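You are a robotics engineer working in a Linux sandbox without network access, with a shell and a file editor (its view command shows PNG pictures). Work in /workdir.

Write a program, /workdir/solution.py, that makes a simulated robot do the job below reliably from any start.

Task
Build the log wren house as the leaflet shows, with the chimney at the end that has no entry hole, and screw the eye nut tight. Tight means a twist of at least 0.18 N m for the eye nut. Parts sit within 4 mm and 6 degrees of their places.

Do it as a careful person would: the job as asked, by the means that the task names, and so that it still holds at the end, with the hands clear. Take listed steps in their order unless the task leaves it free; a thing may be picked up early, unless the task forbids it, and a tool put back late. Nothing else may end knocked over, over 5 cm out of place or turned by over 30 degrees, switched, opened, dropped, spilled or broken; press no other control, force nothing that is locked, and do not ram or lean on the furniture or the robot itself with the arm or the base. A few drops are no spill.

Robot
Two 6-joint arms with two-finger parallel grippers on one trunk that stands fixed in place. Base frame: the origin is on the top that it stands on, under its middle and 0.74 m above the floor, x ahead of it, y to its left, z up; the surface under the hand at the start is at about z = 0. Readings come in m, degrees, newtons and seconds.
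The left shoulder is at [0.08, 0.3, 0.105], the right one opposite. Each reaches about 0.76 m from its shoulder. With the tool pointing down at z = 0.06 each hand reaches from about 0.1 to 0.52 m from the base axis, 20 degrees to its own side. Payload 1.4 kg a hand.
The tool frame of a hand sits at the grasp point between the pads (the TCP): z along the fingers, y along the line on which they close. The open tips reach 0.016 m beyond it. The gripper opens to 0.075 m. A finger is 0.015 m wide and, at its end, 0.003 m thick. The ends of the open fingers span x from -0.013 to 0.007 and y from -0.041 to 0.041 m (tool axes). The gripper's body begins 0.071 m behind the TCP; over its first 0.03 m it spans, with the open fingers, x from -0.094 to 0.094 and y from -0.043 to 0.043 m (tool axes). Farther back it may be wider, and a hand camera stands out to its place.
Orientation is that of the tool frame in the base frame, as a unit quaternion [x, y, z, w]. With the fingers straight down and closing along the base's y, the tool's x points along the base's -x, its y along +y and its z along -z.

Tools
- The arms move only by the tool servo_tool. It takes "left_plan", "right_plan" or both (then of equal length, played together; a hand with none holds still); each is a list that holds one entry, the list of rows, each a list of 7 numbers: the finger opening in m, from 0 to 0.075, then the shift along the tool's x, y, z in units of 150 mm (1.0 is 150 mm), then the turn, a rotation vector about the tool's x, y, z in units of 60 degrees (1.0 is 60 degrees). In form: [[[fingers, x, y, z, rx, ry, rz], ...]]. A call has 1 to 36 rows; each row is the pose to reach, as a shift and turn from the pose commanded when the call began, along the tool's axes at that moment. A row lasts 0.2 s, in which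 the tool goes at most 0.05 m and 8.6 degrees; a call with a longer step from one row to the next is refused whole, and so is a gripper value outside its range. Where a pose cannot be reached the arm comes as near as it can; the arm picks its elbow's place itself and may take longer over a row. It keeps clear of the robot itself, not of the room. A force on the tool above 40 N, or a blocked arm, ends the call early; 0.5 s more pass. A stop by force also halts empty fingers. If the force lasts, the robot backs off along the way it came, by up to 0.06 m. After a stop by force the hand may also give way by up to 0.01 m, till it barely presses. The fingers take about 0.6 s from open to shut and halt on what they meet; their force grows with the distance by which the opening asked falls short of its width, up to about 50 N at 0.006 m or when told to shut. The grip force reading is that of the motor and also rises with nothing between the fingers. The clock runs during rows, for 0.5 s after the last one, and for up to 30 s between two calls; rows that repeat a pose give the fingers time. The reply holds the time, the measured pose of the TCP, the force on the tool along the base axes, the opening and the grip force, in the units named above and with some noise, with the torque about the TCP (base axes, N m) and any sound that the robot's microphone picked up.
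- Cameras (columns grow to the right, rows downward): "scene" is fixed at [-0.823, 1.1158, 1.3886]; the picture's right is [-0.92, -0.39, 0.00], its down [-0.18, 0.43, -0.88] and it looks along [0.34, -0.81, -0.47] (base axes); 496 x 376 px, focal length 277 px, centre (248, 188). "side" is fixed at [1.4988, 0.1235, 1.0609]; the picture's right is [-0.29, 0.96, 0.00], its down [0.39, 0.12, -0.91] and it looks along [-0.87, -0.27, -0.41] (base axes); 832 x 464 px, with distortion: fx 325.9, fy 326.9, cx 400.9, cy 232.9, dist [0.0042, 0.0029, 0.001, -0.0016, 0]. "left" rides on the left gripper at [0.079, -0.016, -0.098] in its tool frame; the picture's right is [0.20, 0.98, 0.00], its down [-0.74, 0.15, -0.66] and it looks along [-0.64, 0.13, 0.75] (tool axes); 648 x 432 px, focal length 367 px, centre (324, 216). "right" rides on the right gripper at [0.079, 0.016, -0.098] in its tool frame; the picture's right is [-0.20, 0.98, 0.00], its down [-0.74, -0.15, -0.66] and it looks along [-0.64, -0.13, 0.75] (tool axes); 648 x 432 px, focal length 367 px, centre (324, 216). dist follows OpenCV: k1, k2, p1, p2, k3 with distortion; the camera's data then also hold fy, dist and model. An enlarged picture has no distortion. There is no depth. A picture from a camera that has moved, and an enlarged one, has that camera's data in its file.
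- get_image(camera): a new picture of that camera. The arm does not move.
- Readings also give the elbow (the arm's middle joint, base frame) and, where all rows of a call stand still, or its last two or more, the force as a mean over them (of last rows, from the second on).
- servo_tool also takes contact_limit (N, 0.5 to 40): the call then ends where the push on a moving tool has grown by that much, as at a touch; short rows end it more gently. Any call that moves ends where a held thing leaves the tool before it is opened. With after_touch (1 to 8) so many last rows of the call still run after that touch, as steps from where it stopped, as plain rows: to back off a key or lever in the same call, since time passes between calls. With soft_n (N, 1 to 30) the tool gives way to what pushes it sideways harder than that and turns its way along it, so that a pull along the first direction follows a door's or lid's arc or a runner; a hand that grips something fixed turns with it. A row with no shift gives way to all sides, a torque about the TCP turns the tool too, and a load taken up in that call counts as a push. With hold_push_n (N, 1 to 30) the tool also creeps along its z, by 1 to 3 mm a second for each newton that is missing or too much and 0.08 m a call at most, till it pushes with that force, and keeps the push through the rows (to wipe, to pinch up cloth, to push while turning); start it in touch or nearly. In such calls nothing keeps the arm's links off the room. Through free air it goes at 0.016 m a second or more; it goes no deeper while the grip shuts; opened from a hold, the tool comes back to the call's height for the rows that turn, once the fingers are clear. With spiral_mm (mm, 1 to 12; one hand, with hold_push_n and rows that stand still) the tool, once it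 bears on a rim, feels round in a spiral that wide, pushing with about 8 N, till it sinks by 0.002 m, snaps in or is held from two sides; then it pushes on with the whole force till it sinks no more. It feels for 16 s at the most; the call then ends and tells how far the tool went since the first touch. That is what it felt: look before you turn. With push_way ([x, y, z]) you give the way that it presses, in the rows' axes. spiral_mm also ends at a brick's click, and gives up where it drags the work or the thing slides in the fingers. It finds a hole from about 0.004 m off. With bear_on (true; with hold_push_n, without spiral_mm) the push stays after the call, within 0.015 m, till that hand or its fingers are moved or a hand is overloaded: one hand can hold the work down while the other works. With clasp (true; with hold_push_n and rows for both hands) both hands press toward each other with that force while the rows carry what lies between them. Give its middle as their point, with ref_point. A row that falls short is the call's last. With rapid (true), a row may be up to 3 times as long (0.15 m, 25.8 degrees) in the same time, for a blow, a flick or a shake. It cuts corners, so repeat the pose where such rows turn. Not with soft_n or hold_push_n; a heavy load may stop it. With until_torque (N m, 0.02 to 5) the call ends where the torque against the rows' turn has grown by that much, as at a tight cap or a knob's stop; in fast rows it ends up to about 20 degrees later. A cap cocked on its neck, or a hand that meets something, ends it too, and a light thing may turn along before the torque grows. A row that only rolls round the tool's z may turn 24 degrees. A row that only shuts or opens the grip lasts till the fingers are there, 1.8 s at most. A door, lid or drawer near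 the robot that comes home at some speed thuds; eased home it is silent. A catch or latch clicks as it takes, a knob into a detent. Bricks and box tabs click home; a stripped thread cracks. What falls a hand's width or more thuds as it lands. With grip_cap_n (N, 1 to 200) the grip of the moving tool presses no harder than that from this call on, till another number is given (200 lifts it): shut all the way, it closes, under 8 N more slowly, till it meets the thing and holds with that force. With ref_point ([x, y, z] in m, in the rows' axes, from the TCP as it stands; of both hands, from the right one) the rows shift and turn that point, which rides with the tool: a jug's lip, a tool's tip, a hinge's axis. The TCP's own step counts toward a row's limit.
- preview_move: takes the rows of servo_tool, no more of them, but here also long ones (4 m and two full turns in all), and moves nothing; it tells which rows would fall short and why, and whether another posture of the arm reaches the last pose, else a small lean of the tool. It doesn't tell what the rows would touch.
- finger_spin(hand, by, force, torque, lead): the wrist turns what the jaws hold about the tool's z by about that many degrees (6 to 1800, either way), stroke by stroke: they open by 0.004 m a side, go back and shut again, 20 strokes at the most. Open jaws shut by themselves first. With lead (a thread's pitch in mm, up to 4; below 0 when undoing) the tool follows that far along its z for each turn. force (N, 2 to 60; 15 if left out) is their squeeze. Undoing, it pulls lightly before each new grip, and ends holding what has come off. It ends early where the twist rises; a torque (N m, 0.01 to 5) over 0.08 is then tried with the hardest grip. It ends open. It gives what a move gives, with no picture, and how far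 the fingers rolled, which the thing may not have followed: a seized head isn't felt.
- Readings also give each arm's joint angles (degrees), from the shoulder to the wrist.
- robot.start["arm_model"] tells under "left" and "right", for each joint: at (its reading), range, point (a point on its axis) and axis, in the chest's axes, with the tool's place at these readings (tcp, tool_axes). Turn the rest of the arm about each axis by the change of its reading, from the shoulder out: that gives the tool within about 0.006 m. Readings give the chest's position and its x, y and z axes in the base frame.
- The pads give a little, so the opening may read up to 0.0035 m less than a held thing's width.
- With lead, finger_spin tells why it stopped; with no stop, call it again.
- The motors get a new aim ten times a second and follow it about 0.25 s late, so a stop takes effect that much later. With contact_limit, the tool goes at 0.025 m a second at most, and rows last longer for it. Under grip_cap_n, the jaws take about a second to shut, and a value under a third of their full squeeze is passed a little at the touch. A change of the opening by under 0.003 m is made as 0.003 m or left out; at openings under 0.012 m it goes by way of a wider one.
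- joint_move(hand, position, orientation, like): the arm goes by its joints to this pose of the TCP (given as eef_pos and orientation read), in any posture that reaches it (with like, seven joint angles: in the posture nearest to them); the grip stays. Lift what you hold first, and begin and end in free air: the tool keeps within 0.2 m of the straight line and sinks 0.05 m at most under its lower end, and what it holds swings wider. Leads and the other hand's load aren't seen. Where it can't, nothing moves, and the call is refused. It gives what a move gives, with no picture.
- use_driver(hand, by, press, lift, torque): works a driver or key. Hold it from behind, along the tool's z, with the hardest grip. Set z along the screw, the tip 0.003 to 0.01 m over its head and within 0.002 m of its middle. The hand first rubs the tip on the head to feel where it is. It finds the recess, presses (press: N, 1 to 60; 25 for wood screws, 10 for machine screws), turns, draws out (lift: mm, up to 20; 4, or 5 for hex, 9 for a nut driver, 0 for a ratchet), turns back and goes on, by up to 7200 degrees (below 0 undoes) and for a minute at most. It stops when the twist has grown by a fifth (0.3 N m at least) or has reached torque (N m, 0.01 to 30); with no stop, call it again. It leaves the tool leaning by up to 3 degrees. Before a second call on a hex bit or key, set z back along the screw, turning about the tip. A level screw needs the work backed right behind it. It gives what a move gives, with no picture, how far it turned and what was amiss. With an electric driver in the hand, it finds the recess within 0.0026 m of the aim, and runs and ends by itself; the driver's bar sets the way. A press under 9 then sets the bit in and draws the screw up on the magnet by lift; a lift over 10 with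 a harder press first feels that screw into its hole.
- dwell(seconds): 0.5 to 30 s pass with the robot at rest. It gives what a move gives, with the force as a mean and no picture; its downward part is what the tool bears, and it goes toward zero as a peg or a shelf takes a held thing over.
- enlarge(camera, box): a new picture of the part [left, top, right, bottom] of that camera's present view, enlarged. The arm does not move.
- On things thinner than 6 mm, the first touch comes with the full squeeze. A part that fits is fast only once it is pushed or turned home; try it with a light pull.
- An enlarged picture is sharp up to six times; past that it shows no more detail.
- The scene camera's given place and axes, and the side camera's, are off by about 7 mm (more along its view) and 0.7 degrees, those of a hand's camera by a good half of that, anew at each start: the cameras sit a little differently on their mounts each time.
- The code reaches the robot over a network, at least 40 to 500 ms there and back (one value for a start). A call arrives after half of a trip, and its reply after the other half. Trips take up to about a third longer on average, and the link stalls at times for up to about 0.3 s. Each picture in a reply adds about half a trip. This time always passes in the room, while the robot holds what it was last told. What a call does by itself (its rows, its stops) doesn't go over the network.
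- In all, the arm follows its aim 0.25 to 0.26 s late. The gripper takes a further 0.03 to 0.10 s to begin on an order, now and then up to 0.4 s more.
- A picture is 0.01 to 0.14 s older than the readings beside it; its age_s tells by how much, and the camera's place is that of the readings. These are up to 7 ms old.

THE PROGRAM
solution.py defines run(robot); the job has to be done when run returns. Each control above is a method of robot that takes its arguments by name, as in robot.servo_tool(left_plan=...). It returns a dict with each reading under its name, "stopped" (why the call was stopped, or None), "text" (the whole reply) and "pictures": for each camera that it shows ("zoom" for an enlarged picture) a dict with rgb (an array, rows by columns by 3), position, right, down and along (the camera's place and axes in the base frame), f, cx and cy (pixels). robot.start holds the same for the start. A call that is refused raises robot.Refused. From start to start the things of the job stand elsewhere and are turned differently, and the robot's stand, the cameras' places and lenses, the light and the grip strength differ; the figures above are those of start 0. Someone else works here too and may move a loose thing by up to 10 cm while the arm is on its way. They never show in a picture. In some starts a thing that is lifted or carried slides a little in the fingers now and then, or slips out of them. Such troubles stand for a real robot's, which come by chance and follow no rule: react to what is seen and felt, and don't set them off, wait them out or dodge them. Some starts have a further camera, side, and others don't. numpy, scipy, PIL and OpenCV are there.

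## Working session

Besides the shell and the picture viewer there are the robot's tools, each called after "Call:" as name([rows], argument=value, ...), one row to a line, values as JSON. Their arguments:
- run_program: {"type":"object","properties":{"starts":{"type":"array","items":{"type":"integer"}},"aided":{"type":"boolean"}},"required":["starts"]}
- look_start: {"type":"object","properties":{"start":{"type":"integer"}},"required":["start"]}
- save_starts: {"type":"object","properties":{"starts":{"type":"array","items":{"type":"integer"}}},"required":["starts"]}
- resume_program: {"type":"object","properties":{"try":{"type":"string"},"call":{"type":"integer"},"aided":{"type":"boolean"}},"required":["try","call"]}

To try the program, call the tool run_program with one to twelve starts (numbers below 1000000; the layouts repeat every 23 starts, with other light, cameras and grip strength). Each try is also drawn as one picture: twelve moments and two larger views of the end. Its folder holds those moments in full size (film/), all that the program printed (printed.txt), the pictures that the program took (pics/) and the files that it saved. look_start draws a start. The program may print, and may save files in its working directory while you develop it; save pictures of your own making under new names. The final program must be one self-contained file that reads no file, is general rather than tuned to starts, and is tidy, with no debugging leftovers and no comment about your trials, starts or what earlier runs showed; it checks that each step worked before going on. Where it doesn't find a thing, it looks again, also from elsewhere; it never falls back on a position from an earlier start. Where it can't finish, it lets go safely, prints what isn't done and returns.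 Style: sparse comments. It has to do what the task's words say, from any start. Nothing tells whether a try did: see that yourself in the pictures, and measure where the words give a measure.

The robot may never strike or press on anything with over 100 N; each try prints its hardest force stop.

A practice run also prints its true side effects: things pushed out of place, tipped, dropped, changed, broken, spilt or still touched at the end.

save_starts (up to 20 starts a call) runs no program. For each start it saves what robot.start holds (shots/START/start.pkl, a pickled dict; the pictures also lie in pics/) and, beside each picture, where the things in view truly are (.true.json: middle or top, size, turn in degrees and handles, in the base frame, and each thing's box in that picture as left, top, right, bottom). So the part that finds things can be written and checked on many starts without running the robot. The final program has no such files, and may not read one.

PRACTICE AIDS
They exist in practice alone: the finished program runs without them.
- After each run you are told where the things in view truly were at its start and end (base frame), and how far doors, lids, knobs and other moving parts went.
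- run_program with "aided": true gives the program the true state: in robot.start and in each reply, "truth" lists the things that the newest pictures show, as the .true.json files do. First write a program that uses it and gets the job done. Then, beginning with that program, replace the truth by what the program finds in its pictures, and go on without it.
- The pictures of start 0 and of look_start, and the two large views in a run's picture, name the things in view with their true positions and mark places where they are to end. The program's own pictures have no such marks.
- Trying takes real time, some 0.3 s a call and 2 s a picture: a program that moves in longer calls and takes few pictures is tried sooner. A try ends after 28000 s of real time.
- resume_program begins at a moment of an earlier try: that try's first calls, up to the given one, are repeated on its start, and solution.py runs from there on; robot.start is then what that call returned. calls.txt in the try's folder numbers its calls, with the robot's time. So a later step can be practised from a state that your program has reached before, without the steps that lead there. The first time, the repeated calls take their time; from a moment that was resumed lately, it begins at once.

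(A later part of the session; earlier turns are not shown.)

```bash
cd /workdir; cat src/c_vision.py src/d_detect.py
```

```text
# ---------------------------------------------------------------- poses as unknowns

class Var:
    """Unknown numbers with a Gaussian prior."""

    def __init__(self, sigma, mean=None):
        self.info = np.diag(np.array(sigma, float) ** -2)
        self.mean = np.zeros(len(sigma)) if mean is None else np.array(mean, float)
        self.x, self.covariance = self.mean.copy(), np.linalg.inv(self.info)

    def commit(self):
        self.mean, self.info = self.x.copy(), np.linalg.inv(self.covariance)


def nudge(x):
    return frame(rot(x[3:]), x[:3])


class ArmModel:
    """How the true hand and its camera differ from the readings: joint zeros, sag, foot and mount."""
    UNITS = np.r_[[DEG] * 12, [MM] * 3, [DEG] * 3, [MM] * 3, [DEG] * 3]
    USUAL = np.r_[0, 0.5, 0, 1, 0, 0, 0, 0.9, 0.7, 2.9, 3.7, 0, 7, 0, -1, 0, -1, 0, np.zeros(6)]
    SPREAD = np.r_[0.8, 0.7, 0.5, 2, 1.7, 3.5, 0.01, 0.4, 0.4, 0.8, 0.8, 0.01, 12, 8, 2, 0.3, 0.5, 0.01,
                   4, 4, 4, 0.3, 0.3, 0.3]

    def __init__(self, side):
        self.side, self.foot = side, shift(0.06, 0.3 * side, 0)
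        right, along = unit([0.2030 * side, 0.9792, 0]), unit([-0.6430, 0.1333 * side, 0.7542])
        self.camera = frame(np.c_[right, np.cross(along, right), along], (0.0786, -0.0163 * side, -0.098))
        self.var = Var(self.SPREAD * self.UNITS, self.USUAL * self.UNITS)
        # With the fingers down, the grasp point is read to within a few millimetres.
        for x, y in ((0.25, 0.1), (0.42, 0.1), (0.25, 0.4), (0.42, 0.4)):
            T = frame(DOWN, (x, y * side, 0.06))
            J = Stance(self, inverse(side, T), 0).state()[1][self.var]
            J = (J[:3] + np.cross(J[3:].T, T[:3, 3]).T) / (np.array([[4], [7], [2.5]]) * MM)
            self.var.info += J.T @ J

    def bend(self, q):
        """Each joint's lever under the hand's weight, and its error."""
        T, points, axes = forward(self.side, q)
        lever = -cross(axes, put(T, (-0.03, 0, -0.09))[..., None, :] - points)[..., 2]
        return lever, np.array([0, 0, 0, 0.1, 0.09, 0]) * DEG * np.tanh(lever / 0.013)

    def stand(self):
        return self.foot @ nudge(self.var.x[12:18]) @ inv(self.foot)

    def error(self, q):
        lever, play = self.bend(q)
        return self.var.x[:6] + self.var.x[6:12] * lever + play

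    def chain(self, q, error=None):
        B = self.stand()
        T, points, axes = forward(self.side, q + (self.error(q) if error is None else error))
        return B @ T, put(B, points), axes @ B[:3, :3].T

    def joints(self, T):
        """Readings at which the true tool stands at T."""
        q = inverse(self.side, inv(self.stand()) @ T)
        return q - self.error(q - self.var.x[:6])

    def eye(self):
        return self.camera @ nudge(self.var.x[18:])


class Stance:
    """One arm at rest at given readings."""

    def __init__(self, model, q, opening, slack=0.1):
        self.model, self.q, self.opening = model, q, opening
        self.slack = Var(np.array([1, 0.7, 0.7, 1, 1, 1]) * slack * DEG)
        self.lever, self.play = model.bend(q)

    def chain(self):
        x = self.model.var.x
        return self.model.chain(self.q, x[:6] + x[6:12] * self.lever + self.play + self.slack.x)

    def state(self):
        T, points, axes = self.chain()
        J = np.r_[cross(points, axes).T, axes.T]
        return T, {self.model.var: np.c_[J, J * self.lever, twists(self.model.foot), np.zeros((6, 6))], self.slack: J}

    def camera(self):
        T, links = self.state()
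        T = T @ self.model.eye()
        links[self.model.var][:, 18:] = twists(T)
        return T, links


class Body:
    """A part; its pose is given in the base frame, or in the tool frame of the arm that holds it."""

    def __init__(self, kind, pose, holder=None):
        self.kind, self.shape, self.holder = kind, SHAPES[kind], holder
        self.askew, self.aim = False, None
        self.set(pose)

    def set(self, pose, shift_mm=0.01, turn_deg=0.01):
        self.origin = pose.copy()
        self.var = Var(np.r_[np.ones(3) * shift_mm * MM, np.ones(3) * turn_deg * DEG])

    def loosen(self, shift_mm, turn_deg):
        self.set(self.pose, shift_mm, turn_deg)

    def slide(self, shift_mm, tilt_deg=0.3):
        """Lets it shift and turn on the table, however it lies."""
        self.loosen([shift_mm, shift_mm, 0.3], [tilt_deg, tilt_deg, shift_mm * MM / self.shape.radius / DEG])
        R = block_diag(self.origin[:3, :3], self.origin[:3, :3])
        self.var.info = R.T @ self.var.info @ R

    def pinch(self, shift_mm, turn_deg):
        """Lets it slide and turn between the pads of a hand."""
        self.loosen([shift_mm, 0.8, shift_mm], [0.6, turn_deg, 1.0])
        R = block_diag(self.origin[:3, :3], self.origin[:3, :3])
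        self.var.info = R.T @ self.var.info @ R

    @property
    def pose(self):
        return self.origin @ nudge(self.var.x)

    def state(self, stances):
        T, links = (np.eye(4), {}) if self.holder is None else stances[self.holder].state()
        T = T @ self.pose
        return T, {**links, self.var: twists(T)}


class Finger(Body):
    def __init__(self, holder, sign):
        super().__init__("finger1" if sign > 0 else "finger2", np.eye(4), holder)
        self.sign = sign

    def state(self, stances):
        T, links = stances[self.holder].state()
        return T @ shift(0, self.sign * stances[self.holder].opening / 2, 0), links


# ---------------------------------------------------------------- fitting edges

class View:
    """A hand camera's picture, with the stances of both arms."""

    def __init__(self, picture, side, stances):
        picture = picture or dict(rgb=None, f=366.9, cx=324, cy=216)
        self.rgb, self.side, self.stances = picture["rgb"], side, stances
        self.f, self.centre = picture["f"], np.array([picture["cx"], picture["cy"]]) - 0.5
        self.size = np.array((648, 432) if self.rgb is None else self.rgb.shape[1::-1])

    def camera(self):
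        return self.stances[self.side].camera()

    def project(self, C, points):
        local = (points - C[:3, 3]) @ C[:3, :3]
        depth = np.where(local[..., 2:] > 0.01, local[..., 2:], np.nan)
        return np.nan_to_num(local[..., :2] / depth * self.f + self.centre, nan=-1e4), local

    def within(self, uv, margin=2):
        return ((uv > margin) & (uv < self.size - 1 - margin)).all(-1)

    def sample(self, uv):
        return cv2.remap(self.rgb, uv.astype(np.float32), None, cv2.INTER_LINEAR, borderMode=cv2.BORDER_REPLICATE)


def pierces(planes, points, eye, grow):
    """Which of the sight lines from the points to the eye pass through a convex piece."""
    a = points @ planes[:, :3].T + planes[:, 3] - grow
    b = planes[:, :3] @ eye + planes[:, 3] - grow
    t = a / np.where(np.abs(a - b) < 1e-12, 1e-12, a - b)
    enter = np.where(a > 0, np.where(b > 0, 2.0, t), 0.0).max(1)
    leave = np.where((a <= 0) & (b > 0), t, 1.0).min(1)
    return enter < leave


class Blockers:
    """What may hide an edge in a view: the bodies, both hands and the other arm."""

    def __init__(self, view, bodies):
        self.eye = view.camera()[0][:3, 3]
        solids = [(b.shape, b.state(view.stances)[0], -0.15 * MM) for b in bodies]
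        balls = [(0.06, 0.3 * side, z, 0.05) for side in (1, -1) for z in (0.04, 0.11)]
        for side, stance in view.stances.items():
            T, points, axes = stance.chain()
            solids.append((SHAPES["palm"], T, 0.0))
            if not any(isinstance(b, Finger) for b in bodies):
                solids += [(f.shape, f.state(view.stances)[0], 1.2 * MM) for f in (Finger(side, 1), Finger(side, -1))]
            balls += list(np.column_stack(arm_balls(side, T, points, axes))[-4 if side == view.side else 0:])
        self.centres, self.radii = np.array(balls)[:, :3], np.array(balls)[:, 3]
        solids.append((SHAPES["stand"], np.eye(4), 0.0))
        self.solids = [(shape, inv(T), grow) for shape, T, grow in solids]

    def hide(self, points):
        ray = points - self.eye
        to_ball = self.centres - self.eye
        t = np.clip(ray @ to_ball.T / (ray * ray).sum(1, keepdims=True), 0, 1)
        out = (norm(t[..., None] * ray[:, None] - to_ball) < self.radii + 3 * MM).any(1)
        for shape, Ti, grow in self.solids:
            p, e = put(Ti, points), put(Ti, self.eye)
            near = np.flatnonzero(pierces(shape.bounds, p, e, max(grow, 0)) & ~out)
            for planes in shape.planes:
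                if len(near):
                    hit = pierces(planes, p[near], e, grow)
                    out[near[hit]] = True
                    near = near[~hit]
        return out


class Edges:
    """The visible edge points of one body in one view, and the picture's edges near them."""

    def __init__(self, view, body, blockers, reach, limit=400):
        self.view, self.body = view, body
        shape, T, C = body.shape, body.state(view.stances)[0], view.camera()[0]
        sight = unit(put(inv(T), C[:3, 3]) - shape.points)
        f1, f2 = (sight * shape.n1).sum(1), (sight * shape.n2).sum(1)
        rim = f1 * f2 < 0
        i = np.flatnonzero(rim | (shape.crease & (np.minimum(f1, f2) > 0.12)))
        world = put(T, shape.points[i])
        uv, local = view.project(C, world)
        ok = view.within(uv, 4)
        if ok.any():
            ok[ok] = ~blockers.hide(world[ok])
        i, uv, local = i[ok], uv[ok], local[ok]
        d = shape.along[i] @ (C[:3, :3].T @ T[:3, :3]).T
        tangent = d[:, :2] - local[:, :2] * d[:, 2:] / local[:, 2:]
        pixels = norm(tangent) * shape.length[i] * view.f / local[:, 2]
        share = np.minimum(pixels / max(4.0, pixels.sum() / limit), 1) * (norm(tangent) > 0.15)
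        ok = np.diff(np.floor(np.r_[0, np.cumsum(share)] + 1e-6)) > 0
        self.index, self.uv, self.tangent = i[ok], uv[ok], unit(tangent[ok])
        self.points, self.rim, self.count = shape.points[self.index], rim[self.index], int(ok.sum())
        self.normal = self.tangent[:, ::-1] * (1, -1)
        if self.count:
            self.scale = view.f / np.median(local[ok, 2])
            self.reach = int(np.clip(reach * self.scale, 3, 60))
            self.search()

    def search(self):
        steps = np.arange(-self.reach - 4, self.reach + 5)
        grid = self.uv[:, None] + steps[None, :, None] * self.normal[:, None]
        rgb = np.mean([self.view.sample(grid + k * self.tangent[:, None]) for k in (-2, -1, 0, 1, 2)], axis=0)
        colour = np.log(rgb + 12) @ np.array([[0.3, 2.5, 0], [0.55, -2.5, 1.2], [0.15, 0, -1.2]])
        slope = (colour[:, 2:] - colour[:, :-2]) / 2
        size = norm(slope)
        sharp = norm(slope[:, 3:-3] - 0.35 * (slope[:, 6:] + slope[:, :-6]))
        left, mid, right = size[:, 2:-4], size[:, 3:-3], size[:, 4:-2]
        peak = (mid >= left) & (mid > right) & self.view.within(grid[:, 4:-4], 1)
        strength = np.where(peak, np.minimum(sharp, mid), 0)
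        best = np.argsort(-strength, axis=1)[:, :5]
        place = steps[4:-4] + 0.5 * (left - right) / np.minimum(left - 2 * mid + right, -1e-9)
        self.found = np.take_along_axis(place, best, 1)
        strength = np.take_along_axis(strength, best, 1)
        self.weight = strength ** 2 / (strength ** 2 + 0.03 ** 2)
        self.weight *= np.sqrt(strength / np.maximum(strength[:, :1], 1e-6))

    def linear(self, T, C):
        """Each point's present offset along its normal (pixels) and its gradient by the body's twist."""
        world = put(T, self.points)
        uv, local = self.view.project(C, world)
        g = np.c_[self.normal, -(self.normal * local[:, :2]).sum(1) / local[:, 2]] * self.view.f / local[:, 2:]
        g = g @ C[:3, :3].T
        return ((uv - self.uv) * self.normal).sum(1), np.c_[g, cross(world, g)]

    def match(self, offset, sigma):
        miss = self.found - offset[:, None]
        w = self.weight * np.exp(-0.5 * (miss / sigma) ** 2)
        total = w.sum(1)
        return (w * miss).sum(1) / np.maximum(total, 1e-9), total / (total + 0.15)

    def agreement(self, sigma=1.2):
        offset = self.linear(self.body.state(self.view.stances)[0], self.view.camera()[0])[0]
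        return (self.weight * np.exp(-0.5 * ((self.found - offset[:, None]) / sigma) ** 2)).max(1)


def linearise(edges, columns, size):
    cameras, out = {}, []
    for e in edges:
        if e.view not in cameras:
            cameras[e.view] = e.view.camera()
        C, moves_camera = cameras[e.view]
        T, moves_body = e.body.state(e.view.stances)
        A = np.zeros((6, size))
        for links, sign in ((moves_body, 1), (moves_camera, -1)):
            for var, J in links.items():
                if var in columns:
                    A[:, columns[var]] += sign * J
        out.append((e, *e.linear(T, C), A))
    return out


def fit(views, bodies, free, others=(), reaches=(3.0, 1.2)):
    """Moves the free unknowns until the bodies' edges lie on those of the pictures."""
    ends = np.cumsum([len(v.x) for v in free])
    columns = {v: slice(end - len(v.x), end) for v, end in zip(free, ends)}
    prior, mean = block_diag(*[v.info for v in free]), np.concatenate([v.mean for v in free])
    edges = []
    for reach in reaches:
        edges = []
        for view in views:
            blockers = Blockers(view, [*bodies, *others])
            edges += [e for e in (Edges(view, b, blockers, reach * MM) for b in bodies) if e.count > 3]
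        for part in (0.5, 0.4, 0.3, 0.22, 0.15, 0.1, 0.07, 0.0):
            x = np.concatenate([v.x for v in free])
            H, g = prior.copy(), prior @ (mean - x)
            for e, offset, J, A in linearise(edges, columns, ends[-1]):
                sigma = max(0.8, 0.2 * MM * e.scale, part * e.reach)
                miss, w = e.match(offset, sigma)
                w = w / (2 * max(1.0, 0.5 * sigma)) ** 2
                used = np.flatnonzero(A.any(0))
                A = A[:, used]
                H[np.ix_(used, used)] += A.T @ ((J.T * w) @ J) @ A
                g[used] += A.T @ (J.T @ (w * miss))
            step = np.linalg.solve(H, g)
            for v in free:
                v.x = v.x + step[columns[v]]
    covariance = np.linalg.inv(H)
    for v in free:
        v.covariance = covariance[columns[v], columns[v]]
    return edges



def agreement(edges, body=None):
    """The share of a body's outline, or of all, that the pictures bear out."""
    return np.concatenate([e.agreement() for e in edges if body in (e.body, None)] + [np.zeros(12)]).mean()


def support(edges, body):
    """Like the agreement, but the short edges of a long part count as much as the long ones."""
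    own = [e for e in edges if e.body is body]
    if not own:
        return 0.0
    agreed = np.concatenate([e.agreement() for e in own])
    lengthwise = np.concatenate([np.abs(body.shape.along[e.index] @ body.shape.long) > 0.7 for e in own])
    return math.sqrt(np.prod([agreed[group].sum() / (group.sum() + 5) for group in (lengthwise, ~lengthwise)]))


def slipped(views, body, others, reach):
    """The other pose along the body's length at which its short edges show best."""
    steps, scores = np.linspace(-reach, reach, 81), 0.0
    for view in views:
        e, T = Edges(view, body, Blockers(view, [body, *others]), reach), body.state(view.stances)[0]
        if e.count:
            offset, J = e.linear(T, view.camera()[0])
            miss = e.found - (offset + steps[:, None] * (J[:, :3] @ T[:3, :3] @ body.shape.long))[..., None]
            scores += (e.weight * np.exp(-0.5 * (miss / max(1.5, MM * e.scale)) ** 2)).max(2).sum(1)
    return body.pose @ shift(steps[np.argmax(scores * (np.abs(steps) > 4 * MM))] * body.shape.long)
# ---------------------------------------------------------------- finding parts by colour and outline

COLOUR = dict(base="wood", log="wood", ridge="wood", plain="red", entry="red", roof="green", nut="brass",
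              chimney="stone", leaflet="paper")
# Roll and pitch (degrees) with which each kind can lie on the table; the usual one first.
RESTS = dict(log=[(0, 0)], plain=[(0, 0), (90, 0)], entry=[(0, 0), (90, 0)], roof=[(0, 0), (161, 0)],
             ridge=[(0, 0), (90, 0), (180, -4.5)], chimney=[(0, 0), (90, 0)], nut=[(103, 0), (0, 0)], leaflet=[(0, 0)])
TWINS = dict(log=[EX * math.pi / 2], ridge=[EZ * math.pi])


def ramp(x, low, high):
    return np.clip((x - low) / (high - low), 0, 1)


def chroma(rgb):
    """Redness, yellowness and brightness as logarithms."""
    mix = np.array([[1, 0, 0.3], [-1, 1, 0.5], [0, -1, 0.2]], np.float32)
    return np.log(cv2.GaussianBlur(rgb.astype(np.float32), (0, 0), 0.9) + 3) @ mix


def ground(view, pixels, height=0.0):
    """Where the sight lines of pixels meet a level plane."""
    C = view.camera()[0]
    rays = np.insert((pixels - view.centre) / view.f, 2, 1, axis=-1) @ C[:3, :3].T
    return C[:3, 3] + rays * ((C[2, 3] - height) / np.maximum(-rays[..., 2], 0.05))[..., None]


class Table:
    """The table's colour in each camera, and its extent."""

    def __init__(self, views):
        self.low, self.high = np.array([-0.06, -0.4]), np.array([0.78, 0.4])
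        self.colours = {side: self.colour([v for v in views if v.side == side]) for side in (1, -1)}

    def uncovered(self, view, bodies, stride=4):
        """The pixels in which only the table and unknown things should show."""
        size = view.size // stride
        points = ground(view, (np.mgrid[:size[0], :size[1]].T.reshape(-1, 2) + 0.5) * stride - 0.5)
        free = ((points[:, :2] > self.low) & (points[:, :2] < self.high)).all(1)
        free[free] = ~Blockers(view, bodies).hide(points[free])
        free = cv2.resize(free.reshape(size[::-1]).astype(np.float32), tuple(view.size.tolist()))
        return (cv2.erode(free, np.ones((5, 5))) > 0.7) & (view.rgb.max(2) > 14)

    def colour(self, views):
        samples = np.concatenate([chroma(v.rgb)[self.uncovered(v, []) & (np.abs(v.rgb[..., 0] - 168.0) < 78)][::7]
                                  for v in views])
        hue = samples[:, 0] - 0.55 * samples[:, 1]
        counts, bins = np.histogram(hue[samples[:, 1] > np.percentile(samples[:, 1], 20)], 100, (-0.5, 0.5))
        mode = bins[np.convolve(counts, np.hanning(9), "same").argmax()]
        return np.median(samples[np.abs(hue - mode) < 0.04], axis=0)

    def find_sides(self, views):
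        """Its sides are where the brightness falls most on the way out."""
        ys = np.arange(0.36, 0.56, 0.002)
        for side, bound in ((1, self.high), (-1, self.low)):
            points, falls = np.stack(np.meshgrid(np.arange(0.15, 0.75, 0.01), side * ys, 0.0), -1)[:, :, 0], 0
            for view in views:
                uv = view.project(view.camera()[0], points)[0]
                seen = view.within(uv)
                seen[seen] = ~Blockers(view, []).hide(points[seen])
                bright = np.log(view.sample(uv)[..., 1] + 3.0)
                falls += (np.clip(bright[:-3] - bright[3:], -0.4, 0.4) * (seen[:-3] & seen[3:])).sum(1)
            bound[1] = side * (ys[falls.argmax()] - 2 * MM)

    def sides(self, y):
        """Distance to the nearer side."""
        return np.minimum(y - self.low[1], self.high[1] - y)

    def shows(self, view, bodies, colour):
        """From 1 where the colour shows on the table to -1 where another does; 0 where the table is hidden."""
        like = likeness(view.rgb, self.colours[view.side], colour)
        return ((2 * like - 1) * self.uncovered(view, bodies)).astype(np.float32)


def likeness(rgb, table, colour):
    """How much each pixel has a part's colour, from 0 to 1."""
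    red, yellow, bright = np.moveaxis(chroma(rgb) - table, 2, 0)
    hue = red - 0.55 * yellow
    if colour == "wood":
        return ramp(hue, 0.035, 0.105) * ramp(cv2.dilate(hue, np.ones((5, 5))), 0.55, 0.4)
    if colour == "red":
        return ramp(hue, 0.28, 0.42)
    if colour == "green":
        return ramp(red, -0.22, -0.36) * ramp(hue, -0.1, -0.2) * ramp(rgb[..., 0] * 1.0, 235, 215)
    if colour == "brass":
        return cv2.dilate(ramp(yellow - 1.5 * hue, 0.3, 0.55) * ramp(hue, 0.03, -0.03) * ramp(yellow, 0.1, 0.25), np.ones((3, 3)))
    if colour == "paper":
        return ramp(yellow, -0.13, -0.23)
    around = cv2.medianBlur(((bright + 3) * 50).clip(0, 255).astype(np.uint8), 121) / 50 - 3
    return ramp(around - bright - 2.5 * yellow, 0.4, 0.7) * ramp(yellow, 0, -0.08) * ramp(np.abs(hue), 0.16, 0.08)


def resting(kind, roll, pitch):
    """The pose in which a part lies with its middle over the origin."""
    shape, T = SHAPES[kind], turn(EY * pitch * DEG) @ turn(EX * roll * DEG)
    return shift(*-put(T, shape.middle)[:2], -put(T, shape.corners)[:, 2].min()) @ T


class Clues:
    """Where some views show a colour that no known body accounts for."""

    def __init__(self, views, table, bodies, colour):
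        self.views, self.maps = views, [table.shows(v, bodies, colour) for v in views]

    def explain(self, body):
        for view, field in zip(self.views, self.maps):
            C = view.camera()[0]
            for piece in body.shape.pieces:
                uv = view.project(C, put(body.pose, piece))[0]
                if uv.min() > -5e3:
                    outline = cv2.convexHull(uv.round().astype(np.int32))
                    cv2.fillConvexPoly(field, outline, 0.0)
                    cv2.polylines(field, [outline], True, 0.0, 4)

    def weigh(self, shape, poses):
        """Evidence for each pose: the colour on the shape, less that just round it."""
        points, total = put(poses, shape.probes).astype(np.float32), np.zeros(len(poses))
        for view, field in zip(self.views, self.maps):
            uv = view.project(view.camera()[0].astype(np.float32), points)[0].astype(np.float32)
            on, off = np.split(cv2.remap(field, uv, None, cv2.INTER_LINEAR), 2, axis=1)
            total += on.mean(1) - 0.7 * np.maximum(off, 0).mean(1)
        return total

    def climb(self, shape, poses, freedom, sizes, random, keep=40):
        """Improves the best of the poses by random shifts and turns in the given freedoms."""
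        for size in sizes:
            poses = poses[np.argsort(-self.weigh(shape, poses))[:keep]]
            steps = random.normal(size=(len(poses), 12, 6)) * freedom * size * MM
            steps[:, 0] = 0
            R = Rotation.from_rotvec(steps[..., 3:].reshape(-1, 3) / shape.radius).as_matrix().reshape(-1, 12, 3, 3)
            middle = put(poses, shape.middle)[:, None]
            tries = frame(R, middle + steps[..., :3] - (R @ middle[..., None])[..., 0]) @ poses[:, None]
            best = self.weigh(shape, tries.reshape(-1, 4, 4)).reshape(-1, 12).argmax(1)
            poses, keep = tries[np.arange(len(poses)), best], max(6, int(keep * 0.7))
        evidence = self.weigh(shape, poses)
        return poses[evidence.argmax()], evidence.max()

    def guess(self, kind, rest, random, count=1200):
        """The likeliest pose of a part that lies in the given way, and the evidence for it."""
        shape, lying = SHAPES["board" if kind == "roof" else kind], resting(kind, *rest)
        inner = put(lying, np.split(shape.probes, 2)[0])
        spots = [ground(v, np.argwhere(cv2.erode(field, np.ones((3, 3))) > 0.4)[::3, ::-1], inner[:, 2].mean())
                 for v, field in zip(self.views, self.maps)]
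        spots = np.concatenate(spots)
        if not len(spots):
            return lying, 0.0
        cells = np.unique((spots[:, :2] / (6 * MM)).round(), axis=0) * 6 * MM
        at, anchors = random.choice(cells, count), 0.7 * random.choice(inner, count) * (1, 1, 0)
        poses = flat(*at.T, random.uniform(-1, 1, count) * (0.3 if kind == "leaflet" else math.pi)) @ frame(t=-anchors) @ lying
        size = min(1.0, shape.radius / 0.06)
        return self.climb(shape, poses, (1, 1, 0, 0, 0, 1), np.array([10, 8, 6, 4, 3, 2, 1.2]) * size, random)
```

```bash
cd /workdir; cat src/f_look.py src/f_survey.py
```

```text
# ---------------------------------------------------------------- looking

class Eyes(Rig):
    def stances(self, slack=0.1):
        stances = {side: Stance(arm.model, arm.q, arm.opening, slack) for side, arm in self.arms.items()}
        for side, arm in self.arms.items():
            stances[side].slack.x = arm.slack
        return stances

    def shoot(self, arm, stances, points=None):
        """A picture by a hand's camera, enlarged round the points if any are given."""
        if points is not None:
            whole = View(None, arm.side, stances)
            uv = np.clip(whole.project(whole.camera()[0], points)[0], 0, whole.size)
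            half = np.clip((np.ptp(uv, axis=0) / whole.size).max() * 0.58 + 0.02, 0.1, 0.5) * whole.size
            middle = np.clip((uv.max(0) + uv.min(0)) / 2, half, whole.size - half)
            if half[0] < 0.42 * whole.size[0]:
                corners = np.r_[middle - half, middle + half].round().astype(int).tolist()
                return View(self.call("enlarge", camera=arm.name, box=corners)["pictures"]["zoom"], arm.side, stances)
        return View(self.call("get_image", camera=arm.name)["pictures"][arm.name], arm.side, stances)

    def visible(self, arm, q, points, skip):
        stances = self.stances()
        stances[arm.side] = Stance(arm.model, q, OPEN)
        view = View(None, arm.side, stances)
        seen = view.within(view.project(view.camera()[0], points)[0], 8)
        return (seen & ~Blockers(view, [b for b in self.bodies if b not in skip]).hide(points)).mean()

    def face(self, arm, points, reach, rise, skip=(), keep=False, unlike=()):
        """Brings an empty hand's camera to where it sees the points, from the given distances and elevations."""
        middle, count = points.mean(0), 4000
        az, roll = self.random.uniform(0, 2 * math.pi, (2, count))
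        el, d = self.random.uniform(*rise, count) * DEG, self.random.uniform(*reach, count)
        R = about(2, az) @ about(1, math.pi / 2 + el) @ about(2, roll)
        Q = arm.model.joints(frame(R @ about(0, -11 * DEG), middle - d[:, None] * R[..., 2]) @ inv(arm.model.eye()))
        cost = 0.05 * norm((Q - arm.q) * (2, 2, 2, 1, 1, 0.5)) + 0.2 * d / reach[1]
        for view in unlike:
            cost += 0.8 * np.exp(-(norm(unit(middle - view.camera()[0][:3, 3]) - R[..., 2]) / 0.45) ** 2)
        order = np.flatnonzero(leeway(arm.side, Q) > 4 * DEG)
        order = order[np.argsort(cost[order])[:200]]
        order = order[self.room(arm, Q[order], OPEN) > 1.5 * ROOM][:30] if len(order) else order
        choices = [(self.visible(arm, Q[i], points, skip), cost[i], Q[i]) for i in order]
        if keep and norm(put(arm.pose(), arm.model.eye()[:3, 3]) - middle) < 1.15 * reach[1]:
            choices.append((self.visible(arm, arm.q, points, skip), 0.12, None))
        for share, _, q in sorted(choices, key=lambda c: c[1] - c[0])[:4]:
            try:
                if share > 0.25:
                    if q is not None:
                        self.travel(arm, q, OPEN)
                    return True
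            except NoWay:
                pass
        return False

    def measure(self, views, loose, marks=(), reaches=(3.0, 1.2), learn=True):
        """Fits the loose bodies to the views; with landmarks, the arms' own errors as well."""
        shown, stances = [*loose, *marks], views[0].stances
        arms = [self.arms[side] for side in {v.side for v in views}] if marks else []
        free = [b.var for b in shown] + [stances[arm.side].slack for arm in arms] + [arm.model.var for arm in arms if learn]
        edges = fit(views, shown, free, [b for b in self.bodies if b not in shown], reaches)
        scores = {b: agreement(edges, b) for b in shown}
        note("measure", self, views, loose, marks, scores)
        for arm in arms if learn else ():
            arm.slack = stances[arm.side].slack.x
            arm.model.var.commit()
        return scores
# ---------------------------------------------------------------- getting to know the table

OUTLOOKS = np.array([(-23, 11, 79, 75, -36, -101), (-20, -13, 98, 83, -28, -80), (-13, -30, 123, 64, -43, -102),
                     (-61, -29, 117, 53, 18, 112), (-5, 14, 75, 68, 26, 101), (26, 13, 86, 42, -49, -109),
                     (-7, -24, 102, 79, -6, -77), (22, -18, 103, 81, -22, -101)]) * DEG
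KIT = ["leaflet"] + ["roof"] * 2 + ["plain"] * 2 + ["ridge"] + ["log"] * 12 + ["chimney", "nut"]


class Survey(Eyes):
    def __init__(self, robot):
        super().__init__(robot)
        self.built, self.missing, self.ready, self.shaken = [], [], False, False

    def adjust(self, views, bodies, reaches):
        """Fits the bodies and both arms' errors to many views at once."""
        fingers = [Finger(side, sign) for side in self.arms for sign in (1, -1)]
        free = [a.model.var for a in self.arms.values()] + [v.stances[v.side].slack for v in views]
        edges = fit(views, bodies + fingers, free + [b.var for b in bodies],
                    [b for b in self.bodies if b not in bodies], reaches)
        return {b: support(edges, b) for b in bodies}

    def sight_fingers(self, arm, views):
        """Finds how a camera sits on its hand, from several first guesses."""
        var, fingers, tries = arm.model.var, [Finger(arm.side, 1), Finger(arm.side, -1)], []
        for offset in [np.zeros(3), *box(7, 7, 10)]:
            var.x = var.mean + np.r_[np.zeros(18), offset * MM, np.zeros(3)]
            tries.append((agreement(fit(views, fingers, [var], reaches=(4, 2, 0.8))), var.x))
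            if tries[-1][0] > 0.72:
                break
        var.x = max(tries, key=lambda t: t[0])[1]
        note("log", "fingers", np.array([t[0] for t in tries]), var.x[18:21] * 1e3)

    def sight_base(self, view, spread):
        """Finds the base in one view, and turns that view's joints until it shows where it is believed to be."""
        clues, base = Clues([view], self.table, [], "wood"), self.base
        score, seen, T = 0, None, base.pose
        for attempt in range(24):
            if attempt % 3 == 1:
                poses = base.pose @ flat(*self.random.normal(size=(3, 600)) * [[spread], [spread], [0.04]])
                T = clues.climb(SHAPES["plate"], poses, np.array([1, 1, 0, 0.3, 0.3, 0.6]), (6, 5, 4, 3, 2), self.random, 12)[0]
            elif attempt:
                T = seen.pose @ nudge(self.random.normal(size=6) * np.r_[[6 * MM] * 3, [2 * DEG] * 3])
            guess = Body("base", T)
            guess.loosen(6, 2)
            found = agreement(fit([view], [guess], [guess.var], reaches=(10, 6, 3, 1.5)))
            if found > score or seen is None:
                score, seen = found, guess
            if score > 0.78:
                break
        note("log", "sight", attempt, score, (seen.pose[:3, 3] - base.pose[:3, 3]) * 1e3, rotvec(seen.pose) / DEG)
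        if score < 0.6:
            return False
        wanted, slack = base.pose @ inv(seen.pose) @ view.camera()[0], view.stances[view.side].slack
        for _ in range(4):
            C, links = view.camera()
            step = wanted @ inv(C)
            slack.x = slack.x + np.linalg.solve(links[slack], np.r_[step[:3, 3], rotvec(step)])
        return True

    def calibrate(self, views):
        """Learns both arms' errors from their own fingers and from the base."""
        for arm in self.arms.values():
            self.sight_fingers(arm, [v for v in views if v.side == arm.side][:3])
        self.table = Table(views)
        self.base = Body("base", flat(0.32, 0, 0))
        self.base.loosen([40, 40, 0.01], [0.01, 0.01, 1])
        used = []
        for view in views * 2:
            if view not in used and self.sight_base(view, 0.015 if used else 0.035):
                used.append(view)
                self.adjust(used, [self.base], (5, 2))
        return len({v.side for v in used}) == 2

    def seeing(self, views, body, most=6):
        """The views that show the body best."""
        points = put(body.pose, np.split(body.shape.probes, 2)[0])

        def worth(view):
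            uv, local = view.project(view.camera()[0], points)
            seen = view.within(uv, 4) & ~Blockers(view, []).hide(points)
            return seen.mean() / norm(local).mean()
        return [view for w, view in sorted(((worth(v), v) for v in views), key=lambda p: -p[0])[:most] if w > 0.2]

    def settle(self, views, kind, T, twins):
        """Fits a part near T, and the poses that look much like the result; gives the best with its score."""
        def attempt(pose, reaches):
            body = Body(kind, pose)
            body.slide(5, 2 if kind == "nut" else 0.3)
            return support(fit(views, [body], [body.var], self.bodies, reaches), body), body

        shape, views = SHAPES[kind], self.seeing(views, Body(kind, T))
        tries = [attempt(T, (5, 2.5, 1.2))]
        if shape.radius > 0.05 and tries[0][0] < 0.78:
            tries.append(attempt(slipped(views, tries[0][1], self.bodies, 42 * MM), (2.5, 1.2)))
        T = max(tries, key=lambda t: t[0])[1].pose
        tries += [attempt(T @ shift(shape.middle) @ turn(twin) @ shift(-shape.middle), (2.5, 1.2)) for twin in twins]
        note("log", "   settle", kind, np.array([t[0] for t in tries]))
        return max(tries, key=lambda t: t[0])

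    def seek(self, views, usual=False):
        """Adds what the views show of the missing parts to the known bodies."""
        clues = {}
        for kind in list(self.missing):
            if COLOUR[kind] not in clues:
                clues = {COLOUR[kind]: Clues(views, self.table, self.bodies, COLOUR[kind])}
            traces, tries = clues[COLOUR[kind]], [(0, None)]
            twins = [] if usual and kind == "log" else TWINS.get(kind, [])
            for rest in (RESTS[kind][:1] if usual else RESTS[kind]) * 3:
                T, evidence = traces.guess(kind, rest, self.random)
                note("log", "  guess", kind, rest, evidence, T[:3, 3] * 1e3)
                if evidence > 0.12:
                    tries.append(self.settle(views, kind, T, twins))
                if tries[-1][0] > (0.6 if usual else 0.7):
                    break
            score, body = max(tries, key=lambda t: t[0])
            if score > 0.5:
                self.bodies.append(body)
                self.missing.remove(kind)
                note("log", "FOUND" if self.ready else "  guess", kind, score, body.pose[:3, 3] * 1e3, rotvec(body.pose) / DEG)
                traces.explain(body)

    def loose(self):
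        return [b for b in self.standing() if b.kind in RESTS and b.kind != "leaflet" and b not in self.built]

    def lose(self, body):
        """Counts a part as missing; if it was over the house, that may have been hit."""
        if body in self.bodies:
            note("log", "LOST", body.kind, body.pose[:3, 3] * 1e3)
            self.bodies.remove(body)
            self.missing.append(body.kind)
            self.lead = put(body.pose, body.shape.middle)
            self.shaken |= bool(self.built) and self.lead[2] > 0.03 and norm((self.lead - self.base.pose[:3, 3])[:2]) < 0.2

    def review(self, arm):
        """Takes a picture and refits the loose parts in it; those that have gone count as missing."""
        view = self.shoot(arm, self.stances(0.5))
        shown, slack = [b for b in self.loose() if self.seeing([view], b)], view.stances[arm.side].slack
        known = shown + [self.base, self.cleats]
        rest = [b for b in self.bodies if b not in known]
        fit([view], known, [slack], rest, (9, 4))
        for body in shown:
            if body.askew:
                body.loosen(2, 2)
            else:
                body.slide(3, 2 if body.kind == "nut" else 0.3)
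        edges = fit([view], known, [slack] + [b.var for b in shown], rest, (5, 2.5, 1.2))
        note("measure", self, [view], shown, [], {b: support(edges, b) for b in shown})
        arm.slack = slack.x
        for body in shown:
            if agreement(edges, body) < 0.3 and sum(e.count for e in edges if e.body is body) > 50:
                self.lose(body)
        return view, {b: support(edges, b) for b in shown}

    def glance(self, points, reach=(0.2, 0.3), rise=(50, 85), unlike=()):
        """A new view of the points by a free hand, if one can be had."""
        last = unlike[-1].side if unlike else 0
        for arm in sorted(self.arms.values(), key=lambda a: a.side * (0.1 * last - points[:, 1].mean())):
            if arm.held is None and any(self.face(arm, points, np.add(reach, more), rise, unlike=unlike) for more in (0, 0.1)):
                return [self.review(arm)[0]]
        return []

    def search(self):
        """Looks over the table, outward from where a part was last seen, until no part is missing."""
        near = self.lead = (self.base.pose[:3, 3] if self.lead is None else self.lead) * (1, 1, 0)
        spots = np.array(list(itertools.product((0.1, 0.25, 0.42, 0.58), (-0.36, -0.2, 0, 0.2, 0.36), [0.0])))
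        patch, views = np.insert(np.r_[circle(0.05, 6), circle(0.1, 12)], 2, 0.02, axis=1), []
        for k, spot in enumerate([near] * 4 + list(spots[np.argsort(norm(spots - near))])):
            if not self.missing:
                break
            views += self.glance(spot + patch + EZ * self.height_at(spot), rise=(45, 85), unlike=views[-3:])
            if k and views:
                note("search", self, views[-4:])
                self.seek(views[-4:])
        self.lead = None

    def height_at(self, spot):
        """How high the house stands near a spot."""
        return max([0.0] + [b.pose[2, 3] for b in self.built if norm((b.pose[:3, 3] - spot)[:2]) < 0.1])

    def holed(self, views, gable):
        """Evidence for an entry hole in a gable; negative where a plain face shows."""
        body, others = Body("entry", gable.pose), [b for b in self.bodies if b is not gable]
        edges = [Edges(v, body, Blockers(v, [body, *others]), 2 * MM, limit=2000) for v in views]
        drawn = (body.shape.n1 == body.shape.n2).all(1)
        return sum((e.agreement(2.0)[drawn[e.index]] - 0.45).sum() for e in edges if e.count)

    def tell_gables(self, views):
        gables = [b for b in self.bodies if b.kind == "plain"]
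        for gable in gables * 3:
            evidence = [self.holed(views, b) for b in gables]
            note("log", "holes", np.array(evidence))
            if abs(evidence[0] - evidence[1]) > 10:
                break
            views = views + self.glance(put(gable.pose, box(20, 26, (20, 40)) * MM), rise=(25, 50))
        entry = gables[np.argmax(evidence)]
        entry.kind, entry.shape = "entry", SHAPES["entry"]

    def outlook(self):
        """Views of the whole table, from high enough to clear whatever stands on it."""
        views = []
        for arm in self.arms.values():
            for q in OUTLOOKS * (arm.side, 1, 1, 1, arm.side, arm.side):
                self.travel(arm, q, OPEN)
                views.append(self.shoot(arm, self.stances()))
        return views

    def chart(self, views):
        """Calibrates the arms and finds the parts in the views of the outlook."""
        if not self.calibrate([views[k + first] for k in (0, 2, 1, 3) for first in (0, len(OUTLOOKS))]):
            raise Setback("the base was not found")
        self.table.find_sides(views)
        self.cleats = Body("cleats", self.base.pose)
        self.cleats.slide(2)
        self.bodies, self.missing = [self.base, self.cleats], list(KIT)
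        self.seek(views, usual=True)
        scores = self.adjust(views, list(self.bodies), (3, 1.2))
        note("log", "adjusted", np.array(list(scores.values())))
        for body in self.loose():
            if scores[body] < 0.62:
                self.lose(body)
        self.seek(views, usual=True)
        for arm in self.arms.values():
            arm.model.var.commit()
        self.cleats.set(self.cleats.pose)

    def survey(self):
        self.bodies, self.fixtures[1:], self.lead = [], [Body("unseen", np.eye(4))], None
        for arm in self.arms.values():
            arm.model = ArmModel(arm.side)
        views = self.outlook()
        note("views", self, views)
        self.chart(views)
        self.search()
        if self.missing:
            raise Setback("not found: " + ", ".join(self.missing))
        self.fixtures[1:] = [Body("easel", b.pose) for b in self.bodies if b.kind == "leaflet"]
        self.tell_gables(views)
        self.ready = True
```

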